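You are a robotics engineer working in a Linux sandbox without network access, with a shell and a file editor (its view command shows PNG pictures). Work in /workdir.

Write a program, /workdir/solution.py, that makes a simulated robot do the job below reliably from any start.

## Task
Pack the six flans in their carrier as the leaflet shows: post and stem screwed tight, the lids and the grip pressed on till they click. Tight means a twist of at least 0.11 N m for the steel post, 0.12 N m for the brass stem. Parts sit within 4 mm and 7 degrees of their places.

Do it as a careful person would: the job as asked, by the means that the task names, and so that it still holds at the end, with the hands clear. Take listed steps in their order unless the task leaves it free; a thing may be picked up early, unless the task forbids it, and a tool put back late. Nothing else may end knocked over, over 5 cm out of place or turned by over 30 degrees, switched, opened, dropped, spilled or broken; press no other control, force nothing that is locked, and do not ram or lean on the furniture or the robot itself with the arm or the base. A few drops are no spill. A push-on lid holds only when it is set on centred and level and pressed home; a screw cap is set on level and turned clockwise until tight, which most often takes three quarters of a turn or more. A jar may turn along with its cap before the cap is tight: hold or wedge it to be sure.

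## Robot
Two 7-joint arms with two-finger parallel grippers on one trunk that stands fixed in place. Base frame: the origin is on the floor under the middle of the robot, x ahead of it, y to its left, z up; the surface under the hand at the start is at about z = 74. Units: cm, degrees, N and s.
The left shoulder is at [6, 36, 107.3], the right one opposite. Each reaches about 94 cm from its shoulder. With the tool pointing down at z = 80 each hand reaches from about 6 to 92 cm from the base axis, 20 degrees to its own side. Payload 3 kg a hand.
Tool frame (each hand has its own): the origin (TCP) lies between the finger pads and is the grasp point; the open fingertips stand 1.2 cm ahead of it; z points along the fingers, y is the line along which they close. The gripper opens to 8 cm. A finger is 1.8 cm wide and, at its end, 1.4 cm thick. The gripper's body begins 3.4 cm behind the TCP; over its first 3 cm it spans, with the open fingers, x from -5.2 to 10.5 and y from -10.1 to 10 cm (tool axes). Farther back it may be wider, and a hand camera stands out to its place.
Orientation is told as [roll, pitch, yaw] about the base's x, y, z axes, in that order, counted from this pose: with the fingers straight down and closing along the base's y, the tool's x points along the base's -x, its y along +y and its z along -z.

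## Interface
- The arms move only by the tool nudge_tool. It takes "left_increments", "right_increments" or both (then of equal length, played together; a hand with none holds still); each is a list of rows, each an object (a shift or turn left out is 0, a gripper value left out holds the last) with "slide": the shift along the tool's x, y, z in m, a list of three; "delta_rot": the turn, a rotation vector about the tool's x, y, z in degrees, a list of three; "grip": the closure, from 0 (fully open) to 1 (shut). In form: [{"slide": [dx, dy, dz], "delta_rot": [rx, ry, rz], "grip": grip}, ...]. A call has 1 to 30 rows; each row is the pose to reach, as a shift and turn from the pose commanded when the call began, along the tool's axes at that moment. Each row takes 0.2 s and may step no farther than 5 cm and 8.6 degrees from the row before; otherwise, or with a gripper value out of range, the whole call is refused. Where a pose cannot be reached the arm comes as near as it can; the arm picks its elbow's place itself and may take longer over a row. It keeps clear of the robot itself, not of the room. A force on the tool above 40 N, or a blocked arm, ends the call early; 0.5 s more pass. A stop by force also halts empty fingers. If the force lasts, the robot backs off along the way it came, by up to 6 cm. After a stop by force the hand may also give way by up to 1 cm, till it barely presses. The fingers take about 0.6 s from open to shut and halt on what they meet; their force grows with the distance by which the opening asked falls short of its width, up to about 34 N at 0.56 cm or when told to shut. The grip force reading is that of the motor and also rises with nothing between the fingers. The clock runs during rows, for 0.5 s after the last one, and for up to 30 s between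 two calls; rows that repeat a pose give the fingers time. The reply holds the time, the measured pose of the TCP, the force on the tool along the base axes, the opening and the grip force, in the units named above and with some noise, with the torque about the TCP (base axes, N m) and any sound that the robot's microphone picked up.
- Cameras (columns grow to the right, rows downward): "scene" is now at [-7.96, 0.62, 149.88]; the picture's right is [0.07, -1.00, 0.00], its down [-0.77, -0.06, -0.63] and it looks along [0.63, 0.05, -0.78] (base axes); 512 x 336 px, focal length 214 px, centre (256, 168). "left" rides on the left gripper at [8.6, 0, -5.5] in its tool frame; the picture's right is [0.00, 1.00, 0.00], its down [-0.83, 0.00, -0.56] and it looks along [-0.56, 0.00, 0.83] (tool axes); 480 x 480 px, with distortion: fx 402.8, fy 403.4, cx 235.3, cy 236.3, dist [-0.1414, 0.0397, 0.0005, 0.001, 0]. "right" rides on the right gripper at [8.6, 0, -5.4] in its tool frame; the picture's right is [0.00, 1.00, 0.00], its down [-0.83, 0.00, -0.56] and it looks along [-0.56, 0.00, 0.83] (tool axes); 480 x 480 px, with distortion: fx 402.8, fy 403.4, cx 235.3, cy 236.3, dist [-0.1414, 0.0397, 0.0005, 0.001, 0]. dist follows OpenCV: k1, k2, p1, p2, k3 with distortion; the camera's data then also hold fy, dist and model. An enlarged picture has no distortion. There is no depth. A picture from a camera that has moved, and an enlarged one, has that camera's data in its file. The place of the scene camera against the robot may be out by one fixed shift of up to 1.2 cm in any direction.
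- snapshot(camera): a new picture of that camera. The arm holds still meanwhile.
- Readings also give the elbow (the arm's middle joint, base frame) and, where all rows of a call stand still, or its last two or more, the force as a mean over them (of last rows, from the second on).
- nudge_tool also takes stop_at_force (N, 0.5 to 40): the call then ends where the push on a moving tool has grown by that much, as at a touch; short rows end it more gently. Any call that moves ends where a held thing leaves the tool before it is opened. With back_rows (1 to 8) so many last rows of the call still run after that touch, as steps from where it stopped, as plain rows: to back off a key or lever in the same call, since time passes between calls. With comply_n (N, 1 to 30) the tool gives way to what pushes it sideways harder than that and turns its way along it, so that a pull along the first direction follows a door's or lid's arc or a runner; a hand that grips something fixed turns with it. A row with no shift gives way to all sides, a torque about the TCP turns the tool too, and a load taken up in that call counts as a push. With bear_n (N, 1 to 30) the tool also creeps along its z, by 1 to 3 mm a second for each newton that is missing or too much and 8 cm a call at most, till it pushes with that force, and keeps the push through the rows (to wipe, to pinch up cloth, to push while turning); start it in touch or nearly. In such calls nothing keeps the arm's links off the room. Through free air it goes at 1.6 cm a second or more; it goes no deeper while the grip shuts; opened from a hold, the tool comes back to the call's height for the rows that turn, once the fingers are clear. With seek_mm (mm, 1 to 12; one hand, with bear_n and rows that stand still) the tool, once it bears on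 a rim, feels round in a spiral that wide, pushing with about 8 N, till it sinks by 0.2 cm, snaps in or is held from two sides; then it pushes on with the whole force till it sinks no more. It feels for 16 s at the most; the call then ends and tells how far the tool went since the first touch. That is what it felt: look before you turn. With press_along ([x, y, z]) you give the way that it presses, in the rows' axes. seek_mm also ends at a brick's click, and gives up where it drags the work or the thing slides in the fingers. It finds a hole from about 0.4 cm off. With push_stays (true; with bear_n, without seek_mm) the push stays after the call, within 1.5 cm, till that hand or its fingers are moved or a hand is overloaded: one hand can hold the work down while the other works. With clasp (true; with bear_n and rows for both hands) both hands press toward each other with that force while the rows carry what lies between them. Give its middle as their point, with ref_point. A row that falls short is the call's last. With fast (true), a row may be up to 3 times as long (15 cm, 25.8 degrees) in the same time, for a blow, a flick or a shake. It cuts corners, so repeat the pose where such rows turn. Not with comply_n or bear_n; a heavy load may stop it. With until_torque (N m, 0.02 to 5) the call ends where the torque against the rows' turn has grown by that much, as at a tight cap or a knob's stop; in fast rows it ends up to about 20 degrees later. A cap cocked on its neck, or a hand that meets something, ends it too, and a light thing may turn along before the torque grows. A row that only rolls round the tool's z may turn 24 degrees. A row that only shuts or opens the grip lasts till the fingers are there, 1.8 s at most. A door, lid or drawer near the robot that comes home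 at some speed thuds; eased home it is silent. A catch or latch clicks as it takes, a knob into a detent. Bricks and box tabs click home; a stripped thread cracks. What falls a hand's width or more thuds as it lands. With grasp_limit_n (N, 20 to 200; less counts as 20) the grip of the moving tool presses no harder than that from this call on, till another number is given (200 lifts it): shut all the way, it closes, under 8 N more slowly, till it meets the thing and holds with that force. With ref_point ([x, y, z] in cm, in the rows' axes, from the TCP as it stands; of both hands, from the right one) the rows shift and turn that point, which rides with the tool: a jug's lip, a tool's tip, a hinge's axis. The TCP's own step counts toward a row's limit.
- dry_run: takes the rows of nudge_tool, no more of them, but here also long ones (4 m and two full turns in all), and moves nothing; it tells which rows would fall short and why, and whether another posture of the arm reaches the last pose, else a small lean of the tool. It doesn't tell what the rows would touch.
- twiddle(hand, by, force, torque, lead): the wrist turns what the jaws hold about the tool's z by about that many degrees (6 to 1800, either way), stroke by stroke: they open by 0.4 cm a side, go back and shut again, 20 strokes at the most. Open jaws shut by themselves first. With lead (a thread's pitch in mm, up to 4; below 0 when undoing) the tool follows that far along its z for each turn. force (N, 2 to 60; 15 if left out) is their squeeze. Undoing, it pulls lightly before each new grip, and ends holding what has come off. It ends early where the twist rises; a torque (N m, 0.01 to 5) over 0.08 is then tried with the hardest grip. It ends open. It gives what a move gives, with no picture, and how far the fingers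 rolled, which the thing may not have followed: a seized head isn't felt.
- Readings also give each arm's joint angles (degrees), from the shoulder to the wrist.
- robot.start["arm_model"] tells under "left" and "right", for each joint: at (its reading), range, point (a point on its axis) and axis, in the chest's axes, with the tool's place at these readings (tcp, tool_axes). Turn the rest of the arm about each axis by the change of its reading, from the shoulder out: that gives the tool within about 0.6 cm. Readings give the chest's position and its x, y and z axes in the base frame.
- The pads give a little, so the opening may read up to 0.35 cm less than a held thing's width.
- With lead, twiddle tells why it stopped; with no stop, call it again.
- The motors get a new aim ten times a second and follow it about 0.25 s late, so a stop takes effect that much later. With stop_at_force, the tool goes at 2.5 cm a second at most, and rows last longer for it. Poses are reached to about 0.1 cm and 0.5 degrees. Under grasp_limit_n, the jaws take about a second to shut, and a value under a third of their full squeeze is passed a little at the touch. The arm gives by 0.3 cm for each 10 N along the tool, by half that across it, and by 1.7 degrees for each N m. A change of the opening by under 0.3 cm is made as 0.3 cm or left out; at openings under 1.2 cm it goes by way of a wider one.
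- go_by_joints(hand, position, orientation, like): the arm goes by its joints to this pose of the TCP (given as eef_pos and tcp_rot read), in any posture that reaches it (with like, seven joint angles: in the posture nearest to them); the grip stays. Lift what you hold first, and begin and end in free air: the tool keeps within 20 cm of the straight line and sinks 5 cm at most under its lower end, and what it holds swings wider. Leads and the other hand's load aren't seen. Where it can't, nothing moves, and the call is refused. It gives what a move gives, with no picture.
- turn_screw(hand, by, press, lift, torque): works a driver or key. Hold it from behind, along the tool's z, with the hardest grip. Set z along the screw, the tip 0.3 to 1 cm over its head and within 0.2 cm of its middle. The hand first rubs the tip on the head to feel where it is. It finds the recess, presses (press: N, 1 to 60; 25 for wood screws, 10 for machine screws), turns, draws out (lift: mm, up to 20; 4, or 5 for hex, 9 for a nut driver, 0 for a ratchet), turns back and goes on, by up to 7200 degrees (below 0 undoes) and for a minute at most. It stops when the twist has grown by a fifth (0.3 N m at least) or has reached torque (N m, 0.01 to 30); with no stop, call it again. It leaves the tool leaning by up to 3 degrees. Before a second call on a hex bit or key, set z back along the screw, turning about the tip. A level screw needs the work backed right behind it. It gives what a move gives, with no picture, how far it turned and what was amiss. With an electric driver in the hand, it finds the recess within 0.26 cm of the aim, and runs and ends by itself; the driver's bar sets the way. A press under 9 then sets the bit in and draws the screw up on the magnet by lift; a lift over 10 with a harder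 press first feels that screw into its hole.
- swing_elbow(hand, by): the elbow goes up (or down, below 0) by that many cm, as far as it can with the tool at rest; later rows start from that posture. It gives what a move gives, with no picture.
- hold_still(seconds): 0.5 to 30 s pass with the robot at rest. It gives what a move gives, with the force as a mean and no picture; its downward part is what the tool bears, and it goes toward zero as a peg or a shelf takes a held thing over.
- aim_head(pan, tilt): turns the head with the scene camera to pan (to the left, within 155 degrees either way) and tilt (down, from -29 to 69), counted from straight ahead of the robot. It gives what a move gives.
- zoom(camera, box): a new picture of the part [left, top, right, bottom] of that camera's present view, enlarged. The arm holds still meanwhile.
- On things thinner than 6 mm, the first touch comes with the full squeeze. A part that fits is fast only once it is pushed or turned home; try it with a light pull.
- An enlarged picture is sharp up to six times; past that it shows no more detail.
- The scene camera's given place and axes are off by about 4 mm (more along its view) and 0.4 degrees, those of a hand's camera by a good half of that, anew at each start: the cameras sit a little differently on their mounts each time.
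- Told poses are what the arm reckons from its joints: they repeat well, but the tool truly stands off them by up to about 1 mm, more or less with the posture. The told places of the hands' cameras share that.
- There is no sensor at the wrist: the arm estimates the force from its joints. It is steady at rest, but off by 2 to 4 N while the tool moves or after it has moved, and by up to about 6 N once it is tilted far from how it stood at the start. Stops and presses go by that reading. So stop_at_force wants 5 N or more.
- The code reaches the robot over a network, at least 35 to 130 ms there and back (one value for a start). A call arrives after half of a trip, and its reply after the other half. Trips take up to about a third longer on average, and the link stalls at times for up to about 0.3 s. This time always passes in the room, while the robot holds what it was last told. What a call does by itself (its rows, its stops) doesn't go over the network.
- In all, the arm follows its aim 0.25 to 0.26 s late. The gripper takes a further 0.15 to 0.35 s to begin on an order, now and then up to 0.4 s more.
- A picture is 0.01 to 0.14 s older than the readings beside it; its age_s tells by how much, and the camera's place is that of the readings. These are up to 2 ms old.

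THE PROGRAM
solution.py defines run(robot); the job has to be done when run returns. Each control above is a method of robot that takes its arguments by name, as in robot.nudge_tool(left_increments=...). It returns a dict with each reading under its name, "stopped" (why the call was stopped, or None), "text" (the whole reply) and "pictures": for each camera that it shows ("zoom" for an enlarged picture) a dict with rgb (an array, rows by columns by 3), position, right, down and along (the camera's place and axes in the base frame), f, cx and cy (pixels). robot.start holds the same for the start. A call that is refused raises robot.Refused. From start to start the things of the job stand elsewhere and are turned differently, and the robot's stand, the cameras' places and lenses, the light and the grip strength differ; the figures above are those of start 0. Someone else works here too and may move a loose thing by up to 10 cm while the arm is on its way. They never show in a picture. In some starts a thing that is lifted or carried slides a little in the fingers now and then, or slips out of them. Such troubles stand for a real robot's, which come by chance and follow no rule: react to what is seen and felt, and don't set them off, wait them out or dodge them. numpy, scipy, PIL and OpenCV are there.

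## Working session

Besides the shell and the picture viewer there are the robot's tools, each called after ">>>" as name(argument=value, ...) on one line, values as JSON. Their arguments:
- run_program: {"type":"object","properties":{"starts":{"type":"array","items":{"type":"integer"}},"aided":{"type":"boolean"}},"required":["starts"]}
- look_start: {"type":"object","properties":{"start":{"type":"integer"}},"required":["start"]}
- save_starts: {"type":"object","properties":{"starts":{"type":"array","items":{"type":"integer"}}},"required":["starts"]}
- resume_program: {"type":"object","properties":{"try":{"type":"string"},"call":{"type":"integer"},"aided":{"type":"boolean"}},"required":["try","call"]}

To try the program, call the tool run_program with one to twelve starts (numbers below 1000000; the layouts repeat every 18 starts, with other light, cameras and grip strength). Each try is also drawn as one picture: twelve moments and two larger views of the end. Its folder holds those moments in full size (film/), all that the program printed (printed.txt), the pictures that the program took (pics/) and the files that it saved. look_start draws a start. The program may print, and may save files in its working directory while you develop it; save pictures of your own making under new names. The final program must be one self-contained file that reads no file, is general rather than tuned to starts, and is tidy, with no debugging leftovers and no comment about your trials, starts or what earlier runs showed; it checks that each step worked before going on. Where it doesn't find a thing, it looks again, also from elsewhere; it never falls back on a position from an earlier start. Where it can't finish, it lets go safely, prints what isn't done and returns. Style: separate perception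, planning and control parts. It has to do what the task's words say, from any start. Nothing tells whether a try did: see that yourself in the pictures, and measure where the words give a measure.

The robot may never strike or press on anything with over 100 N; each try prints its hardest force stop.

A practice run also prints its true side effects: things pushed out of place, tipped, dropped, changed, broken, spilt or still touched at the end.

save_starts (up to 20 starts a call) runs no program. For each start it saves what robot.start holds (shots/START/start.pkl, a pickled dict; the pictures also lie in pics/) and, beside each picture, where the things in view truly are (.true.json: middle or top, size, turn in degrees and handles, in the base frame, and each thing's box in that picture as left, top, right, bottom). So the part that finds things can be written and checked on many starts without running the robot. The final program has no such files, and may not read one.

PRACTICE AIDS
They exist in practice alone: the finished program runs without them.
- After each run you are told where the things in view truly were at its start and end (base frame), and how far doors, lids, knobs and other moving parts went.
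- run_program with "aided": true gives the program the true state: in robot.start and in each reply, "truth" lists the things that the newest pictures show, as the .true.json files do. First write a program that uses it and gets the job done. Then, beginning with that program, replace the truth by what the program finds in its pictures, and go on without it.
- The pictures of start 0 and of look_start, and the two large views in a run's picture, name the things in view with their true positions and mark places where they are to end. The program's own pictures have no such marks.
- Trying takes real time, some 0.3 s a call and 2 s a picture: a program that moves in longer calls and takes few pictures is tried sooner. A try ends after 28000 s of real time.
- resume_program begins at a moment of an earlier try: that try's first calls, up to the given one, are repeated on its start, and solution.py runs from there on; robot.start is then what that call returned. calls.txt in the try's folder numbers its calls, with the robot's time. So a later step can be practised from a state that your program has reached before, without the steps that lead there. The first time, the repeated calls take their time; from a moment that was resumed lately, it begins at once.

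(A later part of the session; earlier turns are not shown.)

>>> run_program(starts=[173,174,175,176,177,178,179,180,181,182,183,184], aided=false)

```text
start 173: the program ran to its end; ended at 776 s after 365 calls; force stops 0; side effects: none; picture: runs/035_start173/film.png
truly, at the start (base frame, cm): flan carrier base middle [65.0, -5.0, 75.4], turned -90.0 degrees; upper flan tier middle [72.5, 16.4, 75.2], turned -91.0 degrees; filled flan mould middle [49.7, -17.9, 76.3], turned 71.0 degrees; filled flan mould middle [88.6, -36.6, 76.3], turned -62.0 degrees; filled flan mould middle [66.5, -47.6, 76.3], turned 81.0 degrees; filled flan mould middle [58.2, -24.3, 76.3], turned 97.0 degrees; filled flan mould middle [50.1, -7.6, 76.3], turned 109.0 degrees; filled flan mould middle [58.0, -36.5, 76.3], turned -109.0 degrees; steel post middle [75.1, -27.4, 79.6], turned -102.0 degrees; brass stem middle [73.8, -33.7, 78.1], turned -102.0 degrees; wooden grip middle [79.6, -13.6, 75.6], turned -61.0 degrees; white flan lid middle [49.3, 6.4, 75.1], turned -145.0 degrees; white flan lid middle [55.9, 17.7, 75.1], turned -4.0 degrees; white flan lid middle [39.7, 28.5, 75.1], turned -70.0 degrees; white flan lid middle [55.3, 34.2, 75.1], turned -84.0 degrees; white flan lid middle [85.5, 39.5, 75.1], turned -144.0 degrees
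truly, at the end (base frame, cm): flan carrier base middle [65.0, -5.0, 75.4], turned -91.0 degrees; upper flan tier middle [65.0, -5.0, 83.6], turned -92.0 degrees; filled flan mould middle [62.3, 0.0, 77.5], turned 71.0 degrees; filled flan mould middle [62.4, 0.0, 85.1], turned 16.0 degrees; filled flan mould middle [70.7, -5.1, 77.5], turned 71.0 degrees; filled flan mould middle [62.0, -9.7, 85.1], turned 94.0 degrees; filled flan mould middle [62.2, -9.9, 77.5], turned 110.0 degrees; filled flan mould middle [70.6, -5.2, 85.1], turned -121.0 degrees; steel post middle [65.0, -5.0, 80.8], turned -121.0 degrees; brass stem middle [65.0, -5.0, 88.5], turned -139.0 degrees; wooden grip middle [65.0, -5.0, 92.6], turned -53.0 degrees; white flan lid middle [62.3, 0.0, 80.4], turned -145.0 degrees; white flan lid middle [62.0, -9.7, 88.0], turned -8.0 degrees; white flan lid middle [62.4, 0.0, 88.0], turned -72.0 degrees; white flan lid middle [70.6, -5.2, 88.0], turned -85.0 degrees; white flan lid middle [62.2, -9.9, 80.4], turned 79.0 degrees
The six flans are packed.

start 174: the program ran to its end; ended at 838 s after 388 calls; force stops 0; side effects: none; picture: runs/035_start174/film.png
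truly, at the start (base frame, cm): flan carrier base middle [60.0, 5.0, 75.4], turned -90.0 degrees; upper flan tier middle [67.4, 27.8, 75.2], turned 95.0 degrees; filled flan mould middle [55.1, -33.5, 76.3], turned 128.0 degrees; filled flan mould middle [55.3, -17.5, 76.3], turned 82.0 degrees; filled flan mould middle [34.6, -16.9, 76.3], turned 83.0 degrees; filled flan mould middle [64.8, -13.4, 76.3], turned 16.0 degrees; filled flan mould middle [74.6, 5.9, 76.3], turned 67.0 degrees; filled flan mould middle [69.5, -26.9, 76.3], turned -17.0 degrees; steel post middle [75.7, -10.4, 79.6], turned -85.0 degrees; brass stem middle [76.3, -16.8, 78.1], turned -85.0 degrees; wooden grip middle [82.6, 35.7, 75.6], turned -145.0 degrees; white flan lid middle [45.1, -2.4, 75.1], turned 91.0 degrees; white flan lid middle [36.4, 36.2, 75.1], turned -104.0 degrees; white flan lid middle [37.4, 21.0, 75.1], turned 108.0 degrees; white flan lid middle [50.8, 43.7, 75.1], turned 173.0 degrees; white flan lid middle [79.2, 45.9, 75.1], turned 134.0 degrees
truly, at the end (base frame, cm): flan carrier base middle [59.9, 5.0, 75.4], turned -90.0 degrees; upper flan tier middle [60.0, 5.1, 83.6], turned 150.0 degrees; filled flan mould middle [57.0, 10.0, 85.1], turned 178.0 degrees; filled flan mould middle [57.2, 0.3, 85.1], turned 100.0 degrees; filled flan mould middle [57.2, 0.1, 77.5], turned 16.0 degrees; filled flan mould middle [65.7, 5.1, 77.5], turned 67.0 degrees; filled flan mould middle [65.6, 5.1, 85.1], turned -38.0 degrees; steel post middle [59.9, 5.0, 80.8], turned -60.0 degrees; brass stem middle [59.9, 5.0, 88.5], turned 134.0 degrees; wooden grip middle [59.9, 5.0, 92.6], turned -145.0 degrees; white flan lid middle [57.2, 0.1, 80.4], turned 91.0 degrees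; white flan lid middle [57.2, 0.3, 88.0], turned -104.0 degrees; white flan lid middle [57.0, 10.0, 88.0], turned 109.0 degrees; white flan lid middle [65.6, 5.1, 88.0], turned 135.0 degrees; white flan lid middle [65.7, 5.1, 80.4], turned 52.0 degrees
Setback: the flan mould slipped out of the fingers.
The six flans are packed.

start 175: the program ran to its end; ended at 797 s after 368 calls; force stops 0; side effects: none; picture: runs/035_start175/film.png
truly, at the start (base frame, cm): flan carrier base middle [62.1, -4.6, 75.4], turned -3.0 degrees; upper flan tier middle [70.4, 18.6, 75.2], turned -96.0 degrees; filled flan mould middle [45.3, -23.8, 76.3], turned -162.0 degrees; filled flan mould middle [32.4, -27.9, 76.3], turned -150.0 degrees; filled flan mould middle [52.3, -37.8, 76.3], turned 161.0 degrees; filled flan mould middle [62.0, -32.6, 76.3], turned 41.0 degrees; filled flan mould middle [62.7, -20.1, 76.3], turned -177.0 degrees; filled flan mould middle [73.0, -40.0, 76.3], turned -35.0 degrees; steel post middle [76.5, -19.6, 79.6], turned -95.0 degrees; brass stem middle [75.9, -26.0, 78.1], turned -95.0 degrees; wooden grip middle [56.0, 10.8, 75.6], turned 155.0 degrees; white flan lid middle [45.6, 4.5, 75.1], turned -176.0 degrees; white flan lid middle [34.2, 8.7, 75.1], turned -27.0 degrees; white flan lid middle [47.3, 20.9, 75.1], turned -74.0 degrees; white flan lid middle [49.5, 34.5, 75.1], turned 6.0 degrees; white flan lid middle [67.7, 42.0, 75.1], turned 146.0 degrees
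truly, at the end (base frame, cm): flan carrier base middle [62.0, -4.7, 75.4], turned -5.0 degrees; upper flan tier middle [62.0, -4.6, 83.6], turned -125.0 degrees; filled flan mould middle [56.9, -7.1, 77.5], turned -176.0 degrees; filled flan mould middle [62.5, 0.9, 85.1], turned 150.0 degrees; filled flan mould middle [56.9, -7.0, 85.1], turned 155.0 degrees; filled flan mould middle [66.5, -7.8, 85.1], turned -14.0 degrees; filled flan mould middle [66.7, -7.9, 77.5], turned -122.0 degrees; filled flan mould middle [62.5, 0.9, 77.5], turned -10.0 degrees; steel post middle [62.0, -4.7, 80.8], turned -95.0 degrees; brass stem middle [62.0, -4.7, 88.5], turned -126.0 degrees; wooden grip middle [62.0, -4.7, 92.6], turned 151.0 degrees; white flan lid middle [56.9, -7.1, 80.4], turned 179.0 degrees; white flan lid middle [56.9, -7.0, 88.0], turned -34.0 degrees; white flan lid middle [66.5, -7.8, 88.0], turned -68.0 degrees; white flan lid middle [62.5, 0.9, 88.0], turned 9.0 degrees; white flan lid middle [66.7, -7.9, 80.4], turned -133.0 degrees
The six flans are packed.

start 176: the program ran to its end; ended at 790 s after 377 calls; force stops 0; side effects: none; picture: runs/035_start176/film.png
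truly, at the start (base frame, cm): flan carrier base middle [64.0, -13.8, 75.4], turned -89.0 degrees; upper flan tier middle [74.3, 11.9, 75.2], turned -74.0 degrees; filled flan mould middle [59.4, -50.1, 76.3], turned 167.0 degrees; filled flan mould middle [37.9, -34.4, 76.3], turned -178.0 degrees; filled flan mould middle [77.0, -50.3, 76.3], turned 27.0 degrees; filled flan mould middle [49.3, -23.9, 76.3], turned -9.0 degrees; filled flan mould middle [61.4, -27.9, 76.3], turned -74.0 degrees; filled flan mould middle [69.7, -31.7, 76.3], turned -171.0 degrees; steel post middle [78.8, -17.5, 79.6], turned -84.0 degrees; brass stem middle [79.5, -23.8, 78.1], turned -84.0 degrees; wooden grip middle [79.1, -9.5, 75.6], turned -25.0 degrees; white flan lid middle [54.2, 11.6, 75.1], turned 100.0 degrees; white flan lid middle [45.3, -7.0, 75.1], turned 38.0 degrees; white flan lid middle [38.9, 15.1, 75.1], turned -148.0 degrees; white flan lid middle [80.5, 30.0, 75.1], turned 5.0 degrees; white flan lid middle [70.9, 32.1, 75.1], turned -66.0 degrees
truly, at the end (base frame, cm): flan carrier base middle [63.9, -13.8, 75.4], turned -90.0 degrees; upper flan tier middle [63.9, -13.7, 83.6], turned -89.0 degrees; filled flan mould middle [61.2, -18.6, 85.1], turned 164.0 degrees; filled flan mould middle [60.9, -8.9, 85.1], turned -173.0 degrees; filled flan mould middle [69.5, -13.7, 85.1], turned 28.0 degrees; filled flan mould middle [61.1, -8.8, 77.5], turned 21.0 degrees; filled flan mould middle [61.1, -18.6, 77.5], turned -93.0 degrees; filled flan mould middle [69.6, -13.7, 77.5], turned 160.0 degrees; steel post middle [63.9, -13.8, 80.8], turned -120.0 degrees; brass stem middle [63.9, -13.8, 88.5], turned -76.0 degrees; wooden grip middle [63.9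, -13.8, 92.6], turned -4.0 degrees; white flan lid middle [60.9, -8.9, 88.0], turned 103.0 degrees; white flan lid middle [61.1, -8.8, 80.4], turned 39.0 degrees; white flan lid middle [61.1, -18.6, 80.4], turned -149.0 degrees; white flan lid middle [69.5, -13.7, 88.0], turned -63.0 degrees; white flan lid middle [61.2, -18.6, 88.0], turned -31.0 degrees
The six flans are packed.

start 177: the program ran to its end; ended at 982 s after 474 calls; force stops 1, the hardest at 40 N; side effects: none; picture: runs/035_start177/film.png
truly, at the start (base frame, cm): flan carrier base middle [61.3, 10.7, 75.4], turned -92.0 degrees; upper flan tier middle [70.4, 33.2, 75.2], turned -87.0 degrees; filled flan mould middle [55.0, -11.8, 76.3], turned 159.0 degrees; filled flan mould middle [42.2, 6.1, 76.3], turned 50.0 degrees; filled flan mould middle [47.1, -20.3, 76.3], turned -94.0 degrees; filled flan mould middle [65.5, -8.2, 76.3], turned -39.0 degrees; filled flan mould middle [44.4, -5.0, 76.3], turned 25.0 degrees; filled flan mould middle [58.7, -27.3, 76.3], turned -159.0 degrees; steel post middle [76.2, 4.3, 79.6], turned -84.0 degrees; brass stem middle [76.9, -2.0, 78.1], turned -84.0 degrees; wooden grip middle [75.7, 18.6, 75.6], turned 68.0 degrees; white flan lid middle [43.8, 21.5, 75.1], turned 3.0 degrees; white flan lid middle [54.3, 28.2, 75.1], turned 35.0 degrees; white flan lid middle [33.5, 37.6, 75.1], turned -61.0 degrees; white flan lid middle [78.4, 57.5, 75.1], turned -74.0 degrees; white flan lid middle [87.8, 42.9, 75.1], turned 67.0 degrees
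truly, at the end (base frame, cm): flan carrier base middle [61.3, 10.7, 75.4], turned -92.0 degrees; upper flan tier middle [61.3, 10.8, 83.6], turned -93.0 degrees; filled flan mould middle [58.6, 15.7, 85.1], turned -172.0 degrees; filled flan mould middle [58.3, 5.9, 77.5], turned 38.0 degrees; filled flan mould middle [58.3, 6.0, 85.1], turned -85.0 degrees; filled flan mould middle [58.5, 15.6, 77.5], turned 33.0 degrees; filled flan mould middle [66.9, 10.4, 85.1], turned 176.0 degrees; brass stem middle [61.3, 10.7, 88.5], turned -79.0 degrees; wooden grip middle [61.3, 10.7, 92.6], turned 67.0 degrees; white flan lid middle [58.6, 15.7, 88.0], turned 2.0 degrees; white flan lid middle [58.3, 6.0, 88.0], turned -41.0 degrees; white flan lid middle [66.9, 10.4, 88.0], turned 55.0 degrees; white flan lid middle [58.3, 5.9, 80.4], turned 141.0 degrees
Setback: the flan mould slipped out of the fingers.
Setback: the lid slipped out of the fingers.
Setback: the fingers got no hold of the wooden grip.
The six flans are packed.

start 178: the program ran to its end; ended at 857 s after 404 calls; force stops 0; side effects: none; picture: runs/035_start178/film.png
truly, at the start (base frame, cm): flan carrier base middle [65.0, -5.0, 75.4], turned -90.0 degrees; upper flan tier middle [73.9, 14.9, 75.2], turned -93.0 degrees; filled flan mould middle [47.9, -7.1, 76.3], turned -81.0 degrees; filled flan mould middle [53.9, -19.7, 76.3], turned 118.0 degrees; filled flan mould middle [89.2, -38.0, 76.3], turned 7.0 degrees; filled flan mould middle [81.4, -37.4, 76.3], turned -4.0 degrees; filled flan mould middle [64.7, -28.0, 76.3], turned 44.0 degrees; filled flan mould middle [77.7, -49.8, 76.3], turned -58.0 degrees; steel post middle [81.8, -17.1, 79.6],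 turned -89.0 degrees; brass stem middle [81.9, -23.5, 78.1], turned -89.0 degrees; wooden grip middle [78.3, -9.0, 75.6], turned 107.0 degrees; white flan lid middle [49.7, 3.4, 75.1], turned 177.0 degrees; white flan lid middle [50.1, 35.8, 75.1], turned 13.0 degrees; white flan lid middle [52.6, 18.3, 75.1], turned -48.0 degrees; white flan lid middle [67.6, 33.1, 75.1], turned 13.0 degrees; white flan lid middle [88.9, 29.6, 75.1], turned 72.0 degrees
truly, at the end (base frame, cm): flan carrier base middle [65.1, -5.0, 75.4], turned -90.0 degrees; upper flan tier middle [65.1, -4.9, 83.6], turned -91.0 degrees; filled flan mould middle [62.3, -0.1, 77.5], turned -72.0 degrees; filled flan mould middle [62.2, -9.9, 77.5], turned 117.0 degrees; filled flan mould middle [62.3, -0.1, 85.1], turned 86.0 degrees; filled flan mould middle [70.7, -5.0, 77.5], turned -14.0 degrees; filled flan mould middle [62.2, -9.7, 85.1], turned 43.0 degrees; filled flan mould middle [70.7, -5.1, 85.1], turned -59.0 degrees; steel post middle [65.1, -5.0, 80.8], turned -60.0 degrees; brass stem middle [65.1, -5.0, 88.5], turned -138.0 degrees; wooden grip middle [65.1, -5.0, 92.6], turned 107.0 degrees; white flan lid middle [62.3, -0.1, 80.4], turned 176.0 degrees; white flan lid middle [70.7, -5.1, 88.0], turned 14.0 degrees; white flan lid middle [62.3, -0.1, 88.0], turned -50.0 degrees; white flan lid middle [62.2, -9.7, 88.0], turned 61.0 degrees; white flan lid middle [62.2, -9.9, 80.4], turned 146.0 degrees
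Setback: the lid isn't under the fingers.
The six flans are packed.

start 179: the program ran to its end; ended at 780 s after 363 calls; force stops 0; side effects: none; picture: runs/035_start179/film.png
truly, at the start (base frame, cm): flan carrier base middle [48.7, -10.2, 75.4], turned 174.0 degrees; upper flan tier middle [68.7, 11.8, 75.2], turned -88.0 degrees; filled flan mould middle [36.3, -37.1, 76.3], turned 174.0 degrees; filled flan mould middle [57.5, -39.8, 76.3], turned -68.0 degrees; filled flan mould middle [62.0, -49.1, 76.3], turned -11.0 degrees; filled flan mould middle [62.1, -30.8, 76.3], turned -111.0 degrees; filled flan mould middle [48.8, -50.5, 76.3], turned -154.0 degrees; filled flan mould middle [45.9, -26.7, 76.3], turned 112.0 degrees; steel post middle [76.9, -14.5, 79.6], turned -90.0 degrees; brass stem middle [76.8, -20.9, 78.1], turned -90.0 degrees; wooden grip middle [66.4, -11.6, 75.6], turned -97.0 degrees; white flan lid middle [41.8, 6.5, 75.1], turned -4.0 degrees; white flan lid middle [53.1, 9.1, 75.1], turned -94.0 degrees; white flan lid middle [44.4, 21.8, 75.1], turned -128.0 degrees; white flan lid middle [54.9, 30.9, 75.1], turned -155.0 degrees; white flan lid middle [66.6, 35.9, 75.1], turned -135.0 degrees
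truly, at the end (base frame, cm): flan carrier base middle [48.7, -10.3, 75.4], turned 174.0 degrees; upper flan tier middle [48.7, -10.2, 83.6], turned -65.0 degrees; filled flan mould middle [44.0, -7.0, 85.1], turned -123.0 degrees; filled flan mould middle [53.8, -7.9, 85.1], turned -15.0 degrees; filled flan mould middle [53.9, -8.1, 77.5], turned -108.0 degrees; filled flan mould middle [48.1, -15.8, 85.1], turned -133.0 degrees; filled flan mould middle [48.1, -15.9, 77.5], turned 116.0 degrees; steel post middle [48.7, -10.3, 80.8], turned -96.0 degrees; brass stem middle [48.7, -10.3, 88.5], turned -106.0 degrees; wooden grip middle [48.7, -10.3, 92.6], turned -102.0 degrees; white flan lid middle [44.2, -7.0, 80.4], turned -1.0 degrees; white flan lid middle [53.9, -8.1, 80.4], turned -91.0 degrees; white flan lid middle [44.0, -7.0, 88.0], turned -125.0 degrees; white flan lid middle [48.1, -15.8, 88.0], turned -155.0 degrees; white flan lid middle [53.8, -7.9, 88.0], turned -129.0 degrees; white flan lid middle [48.1, -15.9, 80.4], turned -84.0 degrees
The six flans are packed.

start 180: the program ran to its end; ended at 939 s after 440 calls; force stops 0; side effects: none; picture: runs/035_start180/film.png
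truly, at the start (base frame, cm): flan carrier base middle [52.5, 4.3, 75.4], turned 171.0 degrees; upper flan tier middle [68.9, 29.9, 75.2], turned -79.0 degrees; filled flan mould middle [53.5, -10.5, 76.3], turned -90.0 degrees; filled flan mould middle [43.9, -39.1, 76.3], turned -36.0 degrees; filled flan mould middle [63.7, -38.5, 76.3], turned 34.0 degrees; filled flan mould middle [34.7, -3.6, 76.3], turned -173.0 degrees; filled flan mould middle [75.3, -31.6, 76.3], turned 128.0 degrees; filled flan mould middle [62.8, -17.8, 76.3], turned -30.0 degrees; steel post middle [73.6, -5.9, 79.6], turned -82.0 degrees; brass stem middle [74.5, -12.3, 78.1], turned -82.0 degrees; wooden grip middle [66.4, 3.4, 75.6], turned 94.0 degrees; white flan lid middle [53.1, 30.0, 75.1], turned -88.0 degrees; white flan lid middle [40.6, 40.2, 75.1], turned -11.0 degrees; white flan lid middle [52.9, 42.6, 75.1], turned -98.0 degrees; white flan lid middle [36.2, 14.3, 75.1], turned 139.0 degrees; white flan lid middle [66.2, 50.0, 75.1], turned -43.0 degrees
truly, at the end (base frame, cm): flan carrier base middle [52.4, 4.2, 75.4], turned 173.0 degrees; upper flan tier middle [52.3, 4.2, 83.6], turned -67.0 degrees; filled flan mould middle [51.7, -1.4, 77.5], turned -88.0 degrees; filled flan mould middle [51.6, -1.3, 85.1], turned -32.0 degrees; filled flan mould middle [47.8, 7.6, 85.1], turned -22.0 degrees; filled flan mould middle [47.9, 7.6, 77.5], turned -145.0 degrees; filled flan mould middle [57.6, 6.3, 77.5], turned 121.0 degrees; filled flan mould middle [57.5, 6.5, 85.1], turned -39.0 degrees; steel post middle [52.4, 4.2, 80.8], turned -97.0 degrees; brass stem middle [52.4, 4.2, 88.5], turned -117.0 degrees; wooden grip middle [52.4, 4.2, 92.6], turned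 38.0 degrees; white flan lid middle [51.6, -1.3, 88.0], turned -103.0 degrees; white flan lid middle [47.8, 7.6, 88.0], turned -17.0 degrees; white flan lid middle [57.5, 6.5, 88.0], turned -103.0 degrees; white flan lid middle [47.9, 7.6, 80.4], turned 141.0 degrees
Setback: the flan mould isn't under the fingers.
Setback: the flan mould slipped out of the fingers.
The six flans are packed.

start 181: the program ran to its end; ended at 765 s after 369 calls; force stops 0; side effects: none; picture: runs/035_start181/film.png
truly, at the start (base frame, cm): flan carrier base middle [60.1, -6.0, 75.4], turned 4.0 degrees; upper flan tier middle [69.0, 21.5, 75.2], turned -90.0 degrees; filled flan mould middle [51.1, -24.4, 76.3], turned -70.0 degrees; filled flan mould middle [47.7, -35.7, 76.3], turned -5.0 degrees; filled flan mould middle [65.1, -20.4, 76.3], turned -84.0 degrees; filled flan mould middle [38.3, -13.7, 76.3], turned -101.0 degrees; filled flan mould middle [56.7, -34.1, 76.3], turned -118.0 degrees; filled flan mould middle [79.5, -41.3, 76.3], turned -57.0 degrees; steel post middle [74.1, -17.6, 79.6], turned -83.0 degrees; brass stem middle [74.9, -24.0, 78.1], turned -83.0 degrees; wooden grip middle [40.2, -3.4, 75.6], turned 81.0 degrees; white flan lid middle [38.4, 38.1, 75.1], turned 2.0 degrees; white flan lid middle [50.4, 15.3, 75.1], turned 67.0 degrees; white flan lid middle [71.1, 48.4, 75.1], turned -160.0 degrees; white flan lid middle [45.2, 28.0, 75.1], turned -22.0 degrees; white flan lid middle [83.3, 36.4, 75.1], turned -33.0 degrees
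truly, at the end (base frame, cm): flan carrier base middle [60.1, -6.0, 75.4], turned 4.0 degrees; upper flan tier middle [60.0, -6.0, 83.6], turned -116.0 degrees; filled flan mould middle [55.4, -9.2, 77.5], turned -85.0 degrees; filled flan mould middle [55.4, -9.2, 85.1], turned -1.0 degrees; filled flan mould middle [65.2, -8.6, 77.5], turned -110.0 degrees; filled flan mould middle [59.7, -0.4, 77.5], turned -95.0 degrees; filled flan mould middle [59.6, -0.4, 85.1], turned -92.0 degrees; filled flan mould middle [65.0, -8.4, 85.1], turned -92.0 degrees; steel post middle [60.1, -6.0, 80.8], turned -86.0 degrees; brass stem middle [60.1, -6.0, 88.5], turned -102.0 degrees; wooden grip middle [60.1, -6.0, 92.6], turned 86.0 degrees; white flan lid middle [55.4, -9.2, 80.4], turned 6.0 degrees; white flan lid middle [55.4, -9.2, 88.0], turned 69.0 degrees; white flan lid middle [59.6, -0.4, 88.0], turned -13.0 degrees; white flan lid middle [65.0, -8.4, 88.0], turned -39.0 degrees; white flan lid middle [65.2, -8.6, 80.4], turned 169.0 degrees
The six flans are packed.

start 182: the program ran to its end; ended at 798 s after 370 calls; force stops 0; side effects: none; picture: runs/035_start182/film.png
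truly, at the start (base frame, cm): flan carrier base middle [58.8, -1.3, 75.4], turned -83.0 degrees; upper flan tier middle [69.0, 21.5, 75.2], turned -90.0 degrees; filled flan mould middle [40.9, -2.5, 76.3], turned -97.0 degrees; filled flan mould middle [65.3, -22.3, 76.3], turned 98.0 degrees; filled flan mould middle [44.8, -17.0, 76.3], turned -75.0 degrees; filled flan mould middle [84.7, -20.7, 76.3], turned -76.0 degrees; filled flan mould middle [74.4, 3.9, 76.3], turned -170.0 degrees; filled flan mould middle [69.4, -42.4, 76.3], turned -6.0 degrees; steel post middle [75.6, -12.0, 79.6], turned -90.0 degrees; brass stem middle [75.6, -18.4, 78.1], turned -90.0 degrees; wooden grip middle [53.6, -15.5, 75.6], turned 67.0 degrees; white flan lid middle [40.1, 8.7, 75.1], turned -104.0 degrees; white flan lid middle [49.3, 23.4, 75.1], turned 80.0 degrees; white flan lid middle [32.7, 21.5, 75.1], turned -152.0 degrees; white flan lid middle [67.5, 40.5, 75.1], turned -161.0 degrees; white flan lid middle [83.6, 40.2, 75.1], turned -34.0 degrees
truly, at the end (base frame, cm): flan carrier base middle [58.7, -1.4, 75.4], turned -83.0 degrees; upper flan tier middle [58.7, -1.3, 83.6], turned -84.0 degrees; filled flan mould middle [55.4, 3.2, 77.5], turned -91.0 degrees; filled flan mould middle [64.2, -0.8, 85.1], turned 74.0 degrees; filled flan mould middle [56.5, -6.6, 77.5], turned -78.0 degrees; filled flan mould middle [55.4, 3.3, 85.1], turned -26.0 degrees; filled flan mould middle [64.4, -0.8, 77.5], turned -174.0 degrees; filled flan mould middle [56.3, -6.4, 85.1], turned -9.0 degrees; steel post middle [58.7, -1.4, 80.8], turned -114.0 degrees; brass stem middle [58.7, -1.4, 88.5], turned -134.0 degrees; wooden grip middle [58.7, -1.4, 92.6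], turned 61.0 degrees; white flan lid middle [55.4, 3.2, 80.4], turned -107.0 degrees; white flan lid middle [55.4, 3.3, 88.0], turned 74.0 degrees; white flan lid middle [56.3, -6.4, 88.0], turned -147.0 degrees; white flan lid middle [64.2, -0.8, 88.0], turned -163.0 degrees; white flan lid middle [56.5, -6.6, 80.4], turned 139.0 degrees
The six flans are packed.

start 183: the program ran to its end; ended at 811 s after 366 calls; force stops 0; side effects: none; picture: runs/035_start183/film.png
truly, at the start (base frame, cm): flan carrier base middle [54.6, -5.1, 75.4], turned -94.0 degrees; upper flan tier middle [69.7, 16.5, 75.2], turned -90.0 degrees; filled flan mould middle [69.9, -4.1, 76.3], turned 39.0 degrees; filled flan mould middle [40.5, -25.9, 76.3], turned -144.0 degrees; filled flan mould middle [68.4, -20.7, 76.3], turned -164.0 degrees; filled flan mould middle [78.1, -47.4, 76.3], turned 72.0 degrees; filled flan mould middle [88.9, -33.5, 76.3], turned -25.0 degrees; filled flan mould middle [57.0, -29.7, 76.3], turned -120.0 degrees; steel post middle [77.0, -20.3, 79.6], turned -91.0 degrees; brass stem middle [76.9, -26.7, 78.1], turned -91.0 degrees; wooden grip middle [74.3, -12.0, 75.6], turned 173.0 degrees; white flan lid middle [41.5, 13.2, 75.1], turned -51.0 degrees; white flan lid middle [48.1, 23.3, 75.1], turned -161.0 degrees; white flan lid middle [63.5, 32.7, 75.1], turned -149.0 degrees; white flan lid middle [41.6, 36.9, 75.1], turned -124.0 degrees; white flan lid middle [78.8, 37.4, 75.1], turned -148.0 degrees
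truly, at the end (base frame, cm): flan carrier base middle [54.6, -5.1, 75.4], turned -94.0 degrees; upper flan tier middle [54.6, -5.1, 83.6], turned -96.0 degrees; filled flan mould middle [60.3, -5.6, 77.5], turned 44.0 degrees; filled flan mould middle [51.5, -9.7, 77.5], turned -148.0 degrees; filled flan mould middle [52.2, -0.1, 77.5], turned 143.0 degrees; filled flan mould middle [60.2, -5.6, 85.1], turned 56.0 degrees; filled flan mould middle [52.3, 0.1, 85.1], turned 51.0 degrees; filled flan mould middle [51.4, -9.6, 85.1], turned -114.0 degrees; steel post middle [54.6, -5.1, 80.8], turned -64.0 degrees; brass stem middle [54.6, -5.1, 88.5], turned -143.0 degrees; wooden grip middle [54.6, -5.1, 92.6], turned 178.0 degrees; white flan lid middle [52.3, 0.1, 88.0], turned -55.0 degrees; white flan lid middle [51.4, -9.6, 88.0], turned -157.0 degrees; white flan lid middle [60.2, -5.6, 88.0], turned -146.0 degrees; white flan lid middle [51.5, -9.7, 80.4], turned 98.0 degrees
The six flans are packed.

start 184: the program ran to its end; ended at 776 s after 370 calls; force stops 0; side effects: none; picture: runs/035_start184/film.png
truly, at the start (base frame, cm): flan carrier base middle [63.4, -4.7, 75.4], turned -90.0 degrees; upper flan tier middle [76.8, 15.6, 75.2], turned -92.0 degrees; filled flan mould middle [59.0, -18.9, 76.3], turned -100.0 degrees; filled flan mould middle [56.8, -29.6, 76.3], turned 159.0 degrees; filled flan mould middle [67.4, -31.1, 76.3], turned -176.0 degrees; filled flan mould middle [70.5, -22.0, 76.3], turned 144.0 degrees; filled flan mould middle [43.9, -13.0, 76.3], turned 133.0 degrees; filled flan mould middle [54.7, -41.3, 76.3], turned -63.0 degrees; steel post middle [79.9, -15.3, 79.6], turned -84.0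 degrees; brass stem middle [80.6, -21.6, 78.1], turned -84.0 degrees; wooden grip middle [77.7, 0.8, 75.6], turned -23.0 degrees; white flan lid middle [60.6, 10.1, 75.1], turned 109.0 degrees; white flan lid middle [59.2, 37.6, 75.1], turned 165.0 degrees; white flan lid middle [60.2, 25.3, 75.1], turned -84.0 degrees; white flan lid middle [44.8, 18.7, 75.1], turned -160.0 degrees; white flan lid middle [73.6, 39.0, 75.1], turned -27.0 degrees
truly, at the end (base frame, cm): flan carrier base middle [63.4, -4.6, 75.4], turned -90.0 degrees; upper flan tier middle [63.4, -4.6, 83.6], turned -90.0 degrees; filled flan mould middle [60.6, -9.5, 77.5], turned -100.0 degrees; filled flan mould middle [60.6, 0.3, 85.1], turned -152.0 degrees; filled flan mould middle [69.0, -4.7, 85.1], turned 172.0 degrees; filled flan mould middle [69.1, -4.6, 77.5], turned 124.0 degrees; filled flan mould middle [60.5, 0.2, 77.5], turned 152.0 degrees; filled flan mould middle [60.5, -9.4, 85.1], turned -62.0 degrees; steel post middle [63.4, -4.6, 80.8], turned -120.0 degrees; brass stem middle [63.4, -4.6, 88.5], turned -139.0 degrees; wooden grip middle [63.4, -4.6, 92.6], turned -27.0 degrees; white flan lid middle [60.5, 0.2, 80.4], turned 109.0 degrees; white flan lid middle [69.0, -4.7, 88.0], turned 164.0 degrees; white flan lid middle [60.5, -9.4, 88.0], turned -85.0 degrees; white flan lid middle [60.6, 0.3, 88.0], turned -161.0 degrees; white flan lid middle [60.6, -9.5, 80.4], turned -177.0 degrees
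The six flans are packed.
```

View /workdir/runs/035_start177/film.png

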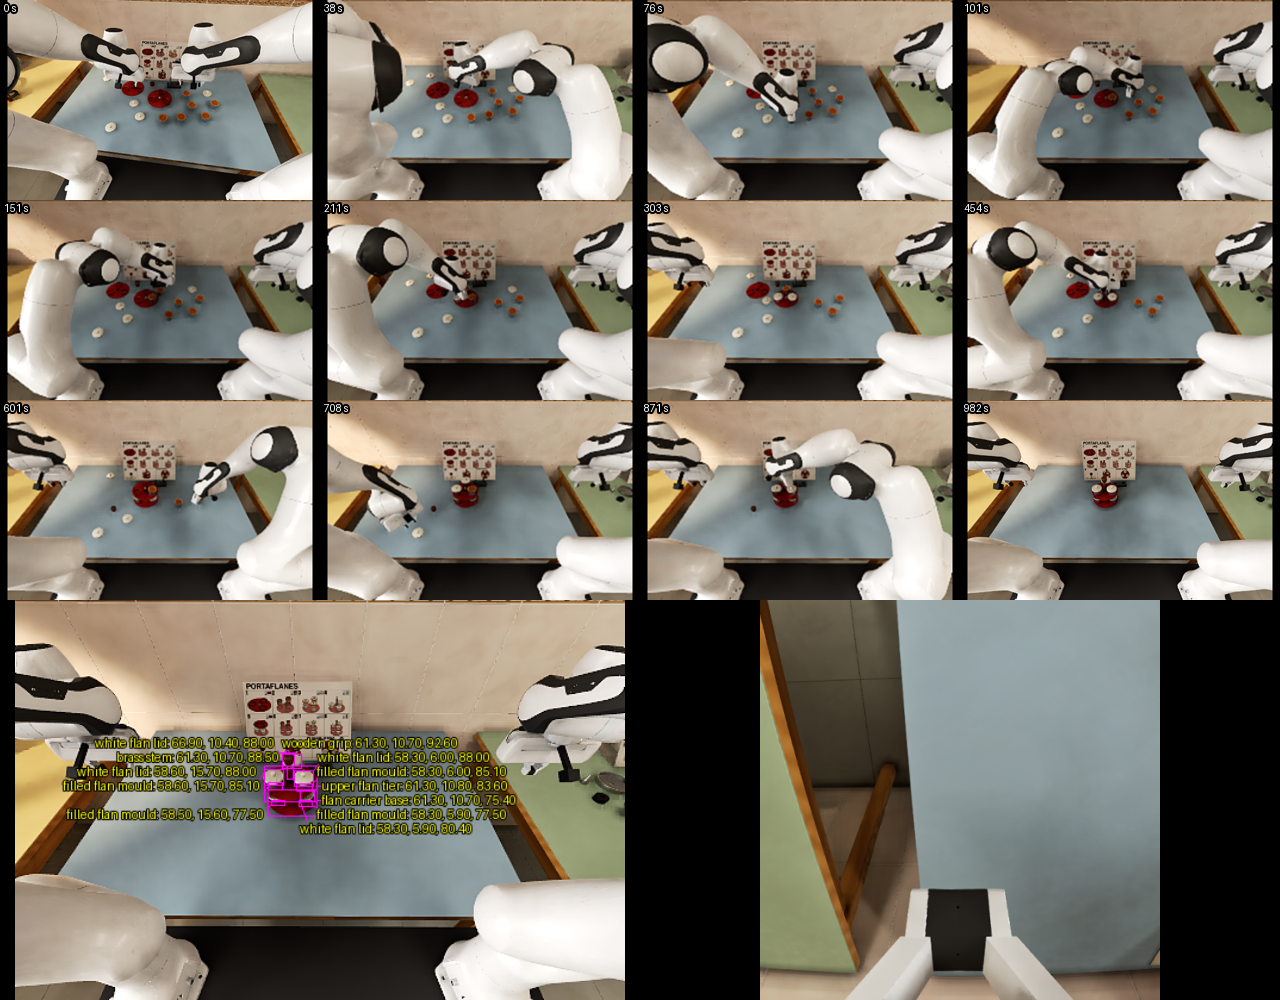

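```bash
cd /workdir && ls runs/035_start177 runs/035_start177/film; ls runs/035_start177/pics | grep png | tail -24 | tr '\n' ' '; echo; tail -62 runs/035_start177/calls.txt | cut -c1-170; cat dev/pre.py
```

```text
runs/035_start177:
calls.txt
film
film.png
pics
printed.txt
solution.py

runs/035_start177/film:
00_0s.png
01_38s.png
02_76s.png
03_101s.png
04_151s.png
05_211s.png
06_303s.png
07_454s.png
08_601s.png
09_708s.png
10_871s.png
11_982s.png
392_left.png 401_left.png 404_left.png 406_left.png 410_left.png 412_left.png 420_left.png 424_left.png 427_left.png 431_left.png 433_left.png 442_left.png 451_left.png 461_left.png 470_left.png 474_right.png 481_right.png 483_right.png 493_right.png 501_left.png 503_left.png 507_left.png 509_left.png 519_left.png 
413 750.8 s nudge_tool
414 752.0 s nudge_tool
415 753.0 s nudge_tool
416 754.9 s nudge_tool
417 755.0 s snapshot
418 756.2 s nudge_tool
419 758.3 s nudge_tool
420 760.0 s nudge_tool
421 761.2 s nudge_tool
422 762.4 s nudge_tool
423 763.6 s nudge_tool
424 764.6 s nudge_tool
425 766.5 s nudge_tool
426 766.6 s snapshot
427 771.4 s nudge_tool
428 773.4 s nudge_tool
429 778.7 s nudge_tool
430 778.7 s snapshot
431 781.1 s nudge_tool
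432 782.1 s nudge_tool
433 784.2 s nudge_tool
434 785.6 s nudge_tool
435 786.9 s nudge_tool
436 787.0 s snapshot
437 791.1 s nudge_tool
438 791.2 s snapshot
439 792.1 s nudge_tool
440 793.8 s nudge_tool
441 811.1 s nudge_tool
442 871.3 s twiddle
443 918.4 s twiddle
444 919.6 s nudge_tool
445 921.4 s nudge_tool
446 921.4 s snapshot
447 923.4 s nudge_tool
448 924.6 s nudge_tool
449 927.0 s nudge_tool
450 927.7 s nudge_tool
451 932.9 s nudge_tool
452 934.2 s nudge_tool
453 937.8 s nudge_tool
454 937.9 s snapshot
455 938.8 s nudge_tool
456 938.9 s snapshot
457 940.9 s nudge_tool
458 942.6 s nudge_tool
459 943.8 s nudge_tool
460 943.8 s snapshot
461 947.4 s nudge_tool
462 947.5 s snapshot
463 948.3 s nudge_tool
464 950.1 s nudge_tool
465 967.9 s nudge_tool
466 969.6 s nudge_tool
467 971.4 s nudge_tool
468 973.0 s nudge_tool
469 974.0 s nudge_tool
470 975.6 s nudge_tool
471 975.6 s snapshot
472 977.0 s nudge_tool
473 978.0 s nudge_tool
474 981.8 s nudge_tool
import glob,json,cv2,numpy as np,sys
run,k,before,after=sys.argv[1],int(sys.argv[2]),int(sys.argv[3]),int(sys.argv[4])
A=sorted(glob.glob(f'runs/{run}/pics/*.png'),key=lambda f:int(f.split('/')[-1].split('_')[0]))
S=[i for i,f in enumerate(A) if f.endswith('_scene.png')]
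print([A[i].split('/')[-1] for i in S])
i=S[k]
H=lambda L:[f for f in L if f.endswith('left.png') or f.endswith('right.png')]
F=H(A[:i])[-before:]+H(A[i:])[:after]
ims=[]
np.set_printoptions(suppress=True)
for f in F:
    d=json.load(open(f[:-4]+'.json')); print(f.split('/')[-1],np.round(d['position'],2),np.round(d['along'],2))
    im=cv2.resize(cv2.imread(f),(300,300)); cv2.putText(im,f.split('/')[-1],(3,14),0,0.5,(0,255,255)); ims.append(im)
while len(ims)%4: ims.append(0*ims[0])
cv2.imwrite('/tmp/a.png',np.vstack([np.hstack(ims[j:j+4]) for j in range(0,len(ims),4)]))
```

```bash
cd /workdir && python dev/pre.py 035_start177 -1 8 4; awk '$2>440 && $2<530' runs/035_start177/calls.txt | tr '\n' ';'
```

```text
['000_scene.png', '005_scene.png', '038_scene.png', '041_scene.png', '094_scene.png', '210_scene.png', '287_scene.png']
249_left.png [57.4  18.27 90.21] [ 0.27 -0.5  -0.83]
260_left.png [69.83 10.02 96.48] [-0.56  0.03 -0.83]
267_left.png [67.31 18.74 88.63] [ 0.56  0.   -0.83]
269_left.png [67.22 18.71 84.59] [ 0.56 -0.   -0.83]
278_left.png [ 90.05  16.51 105.38] [-0.56  0.09 -0.83]
280_left.png [ 79.82  34.71 105.39] [-0.14 -0.55 -0.82]
282_left.png [ 59.66  22.7  105.37] [ 0.55 -0.14 -0.83]
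284_left.png [ 70.35   3.06 105.43] [ 0.17  0.53 -0.83]
293_left.png [52.76 10.81 96.34] [ 0.56  0.   -0.83]
296_left.png [67.33 18.84 88.56] [ 0.56 -0.   -0.83]
298_left.png [67.15 18.72 84.54] [ 0.56  0.   -0.83]
302_left.png [67.18 18.79 84.04] [ 0.56  0.   -0.83]
221 454.1 s twiddle;222 455.4 s nudge_tool;223 456.5 s nudge_tool;224 458.1 s nudge_tool;225 458.2 s snapshot;226 459.9 s nudge_tool;227 460.9 s nudge_tool;228 463.1 s nudge_tool;229 463.9 s nudge_tool;230 465.6 s nudge_tool;231 472.2 s nudge_tool;232 472.2 s snapshot;233 473.2 s nudge_tool;234 473.3 s snapshot;235 475.3 s nudge_tool;236 476.3 s nudge_tool;237 477.1 s nudge_tool;238 478.4 s nudge_tool;239 479.7 s nudge_tool;240 486.4 s nudge_tool;241 487.7 s nudge_tool;242 487.8 s snapshot;243 491.6 s nudge_tool;244 491.6 s snapshot;245 495.6 s nudge_tool;246 495.7 s snapshot;247 499.5 s nudge_tool;248 499.6 s snapshot;249 513.7 s nudge_tool;250 513.8 s snapshot;251 513.8 s zoom;252 513.9 s zoom;253 514.0 s zoom;254 514.0 s zoom;255 519.7 s nudge_tool;256 519.8 s snapshot;257 521.5 s nudge_tool;258 524.1 s nudge_tool;259 524.2 s snapshot;260 525.2 s nudge_tool;261 525.2 s snapshot;262 527.2 s nudge_tool;263 528.9 s nudge_tool;
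```

View /tmp/a.png

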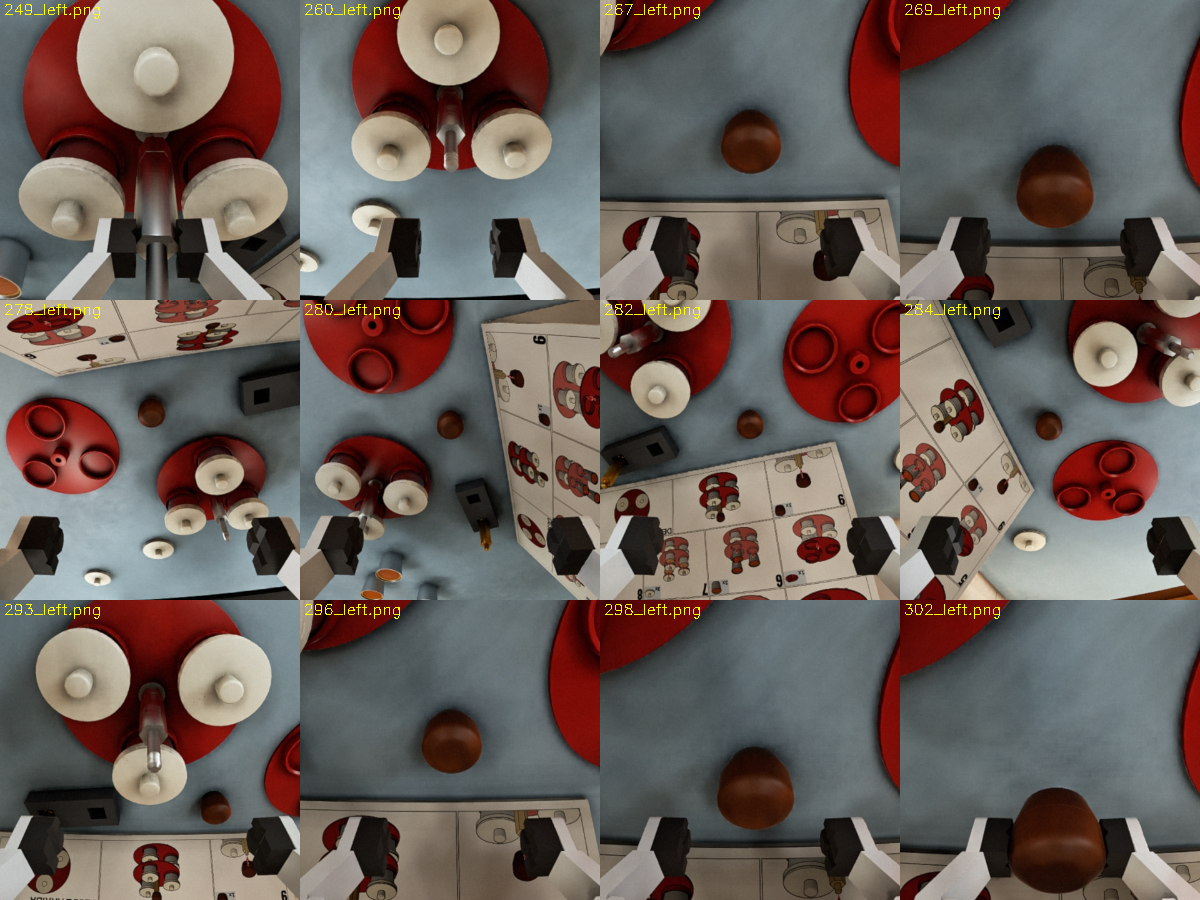

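```bash
cd /workdir && md5sum solution.py runs/035_start184/solution.py && cat runs/035_start*/printed.txt | sort | uniq -c
```

```text
bbaacd125a44dd9555f48383dcb7cd65  solution.py
bbaacd125a44dd9555f48383dcb7cd65  runs/035_start184/solution.py
      1 Setback: the fingers got no hold of the wooden grip.
      1 Setback: the flan mould isn't under the fingers.
      3 Setback: the flan mould slipped out of the fingers.
      1 Setback: the lid isn't under the fingers.
      1 Setback: the lid slipped out of the fingers.
     12 The six flans are packed.
```

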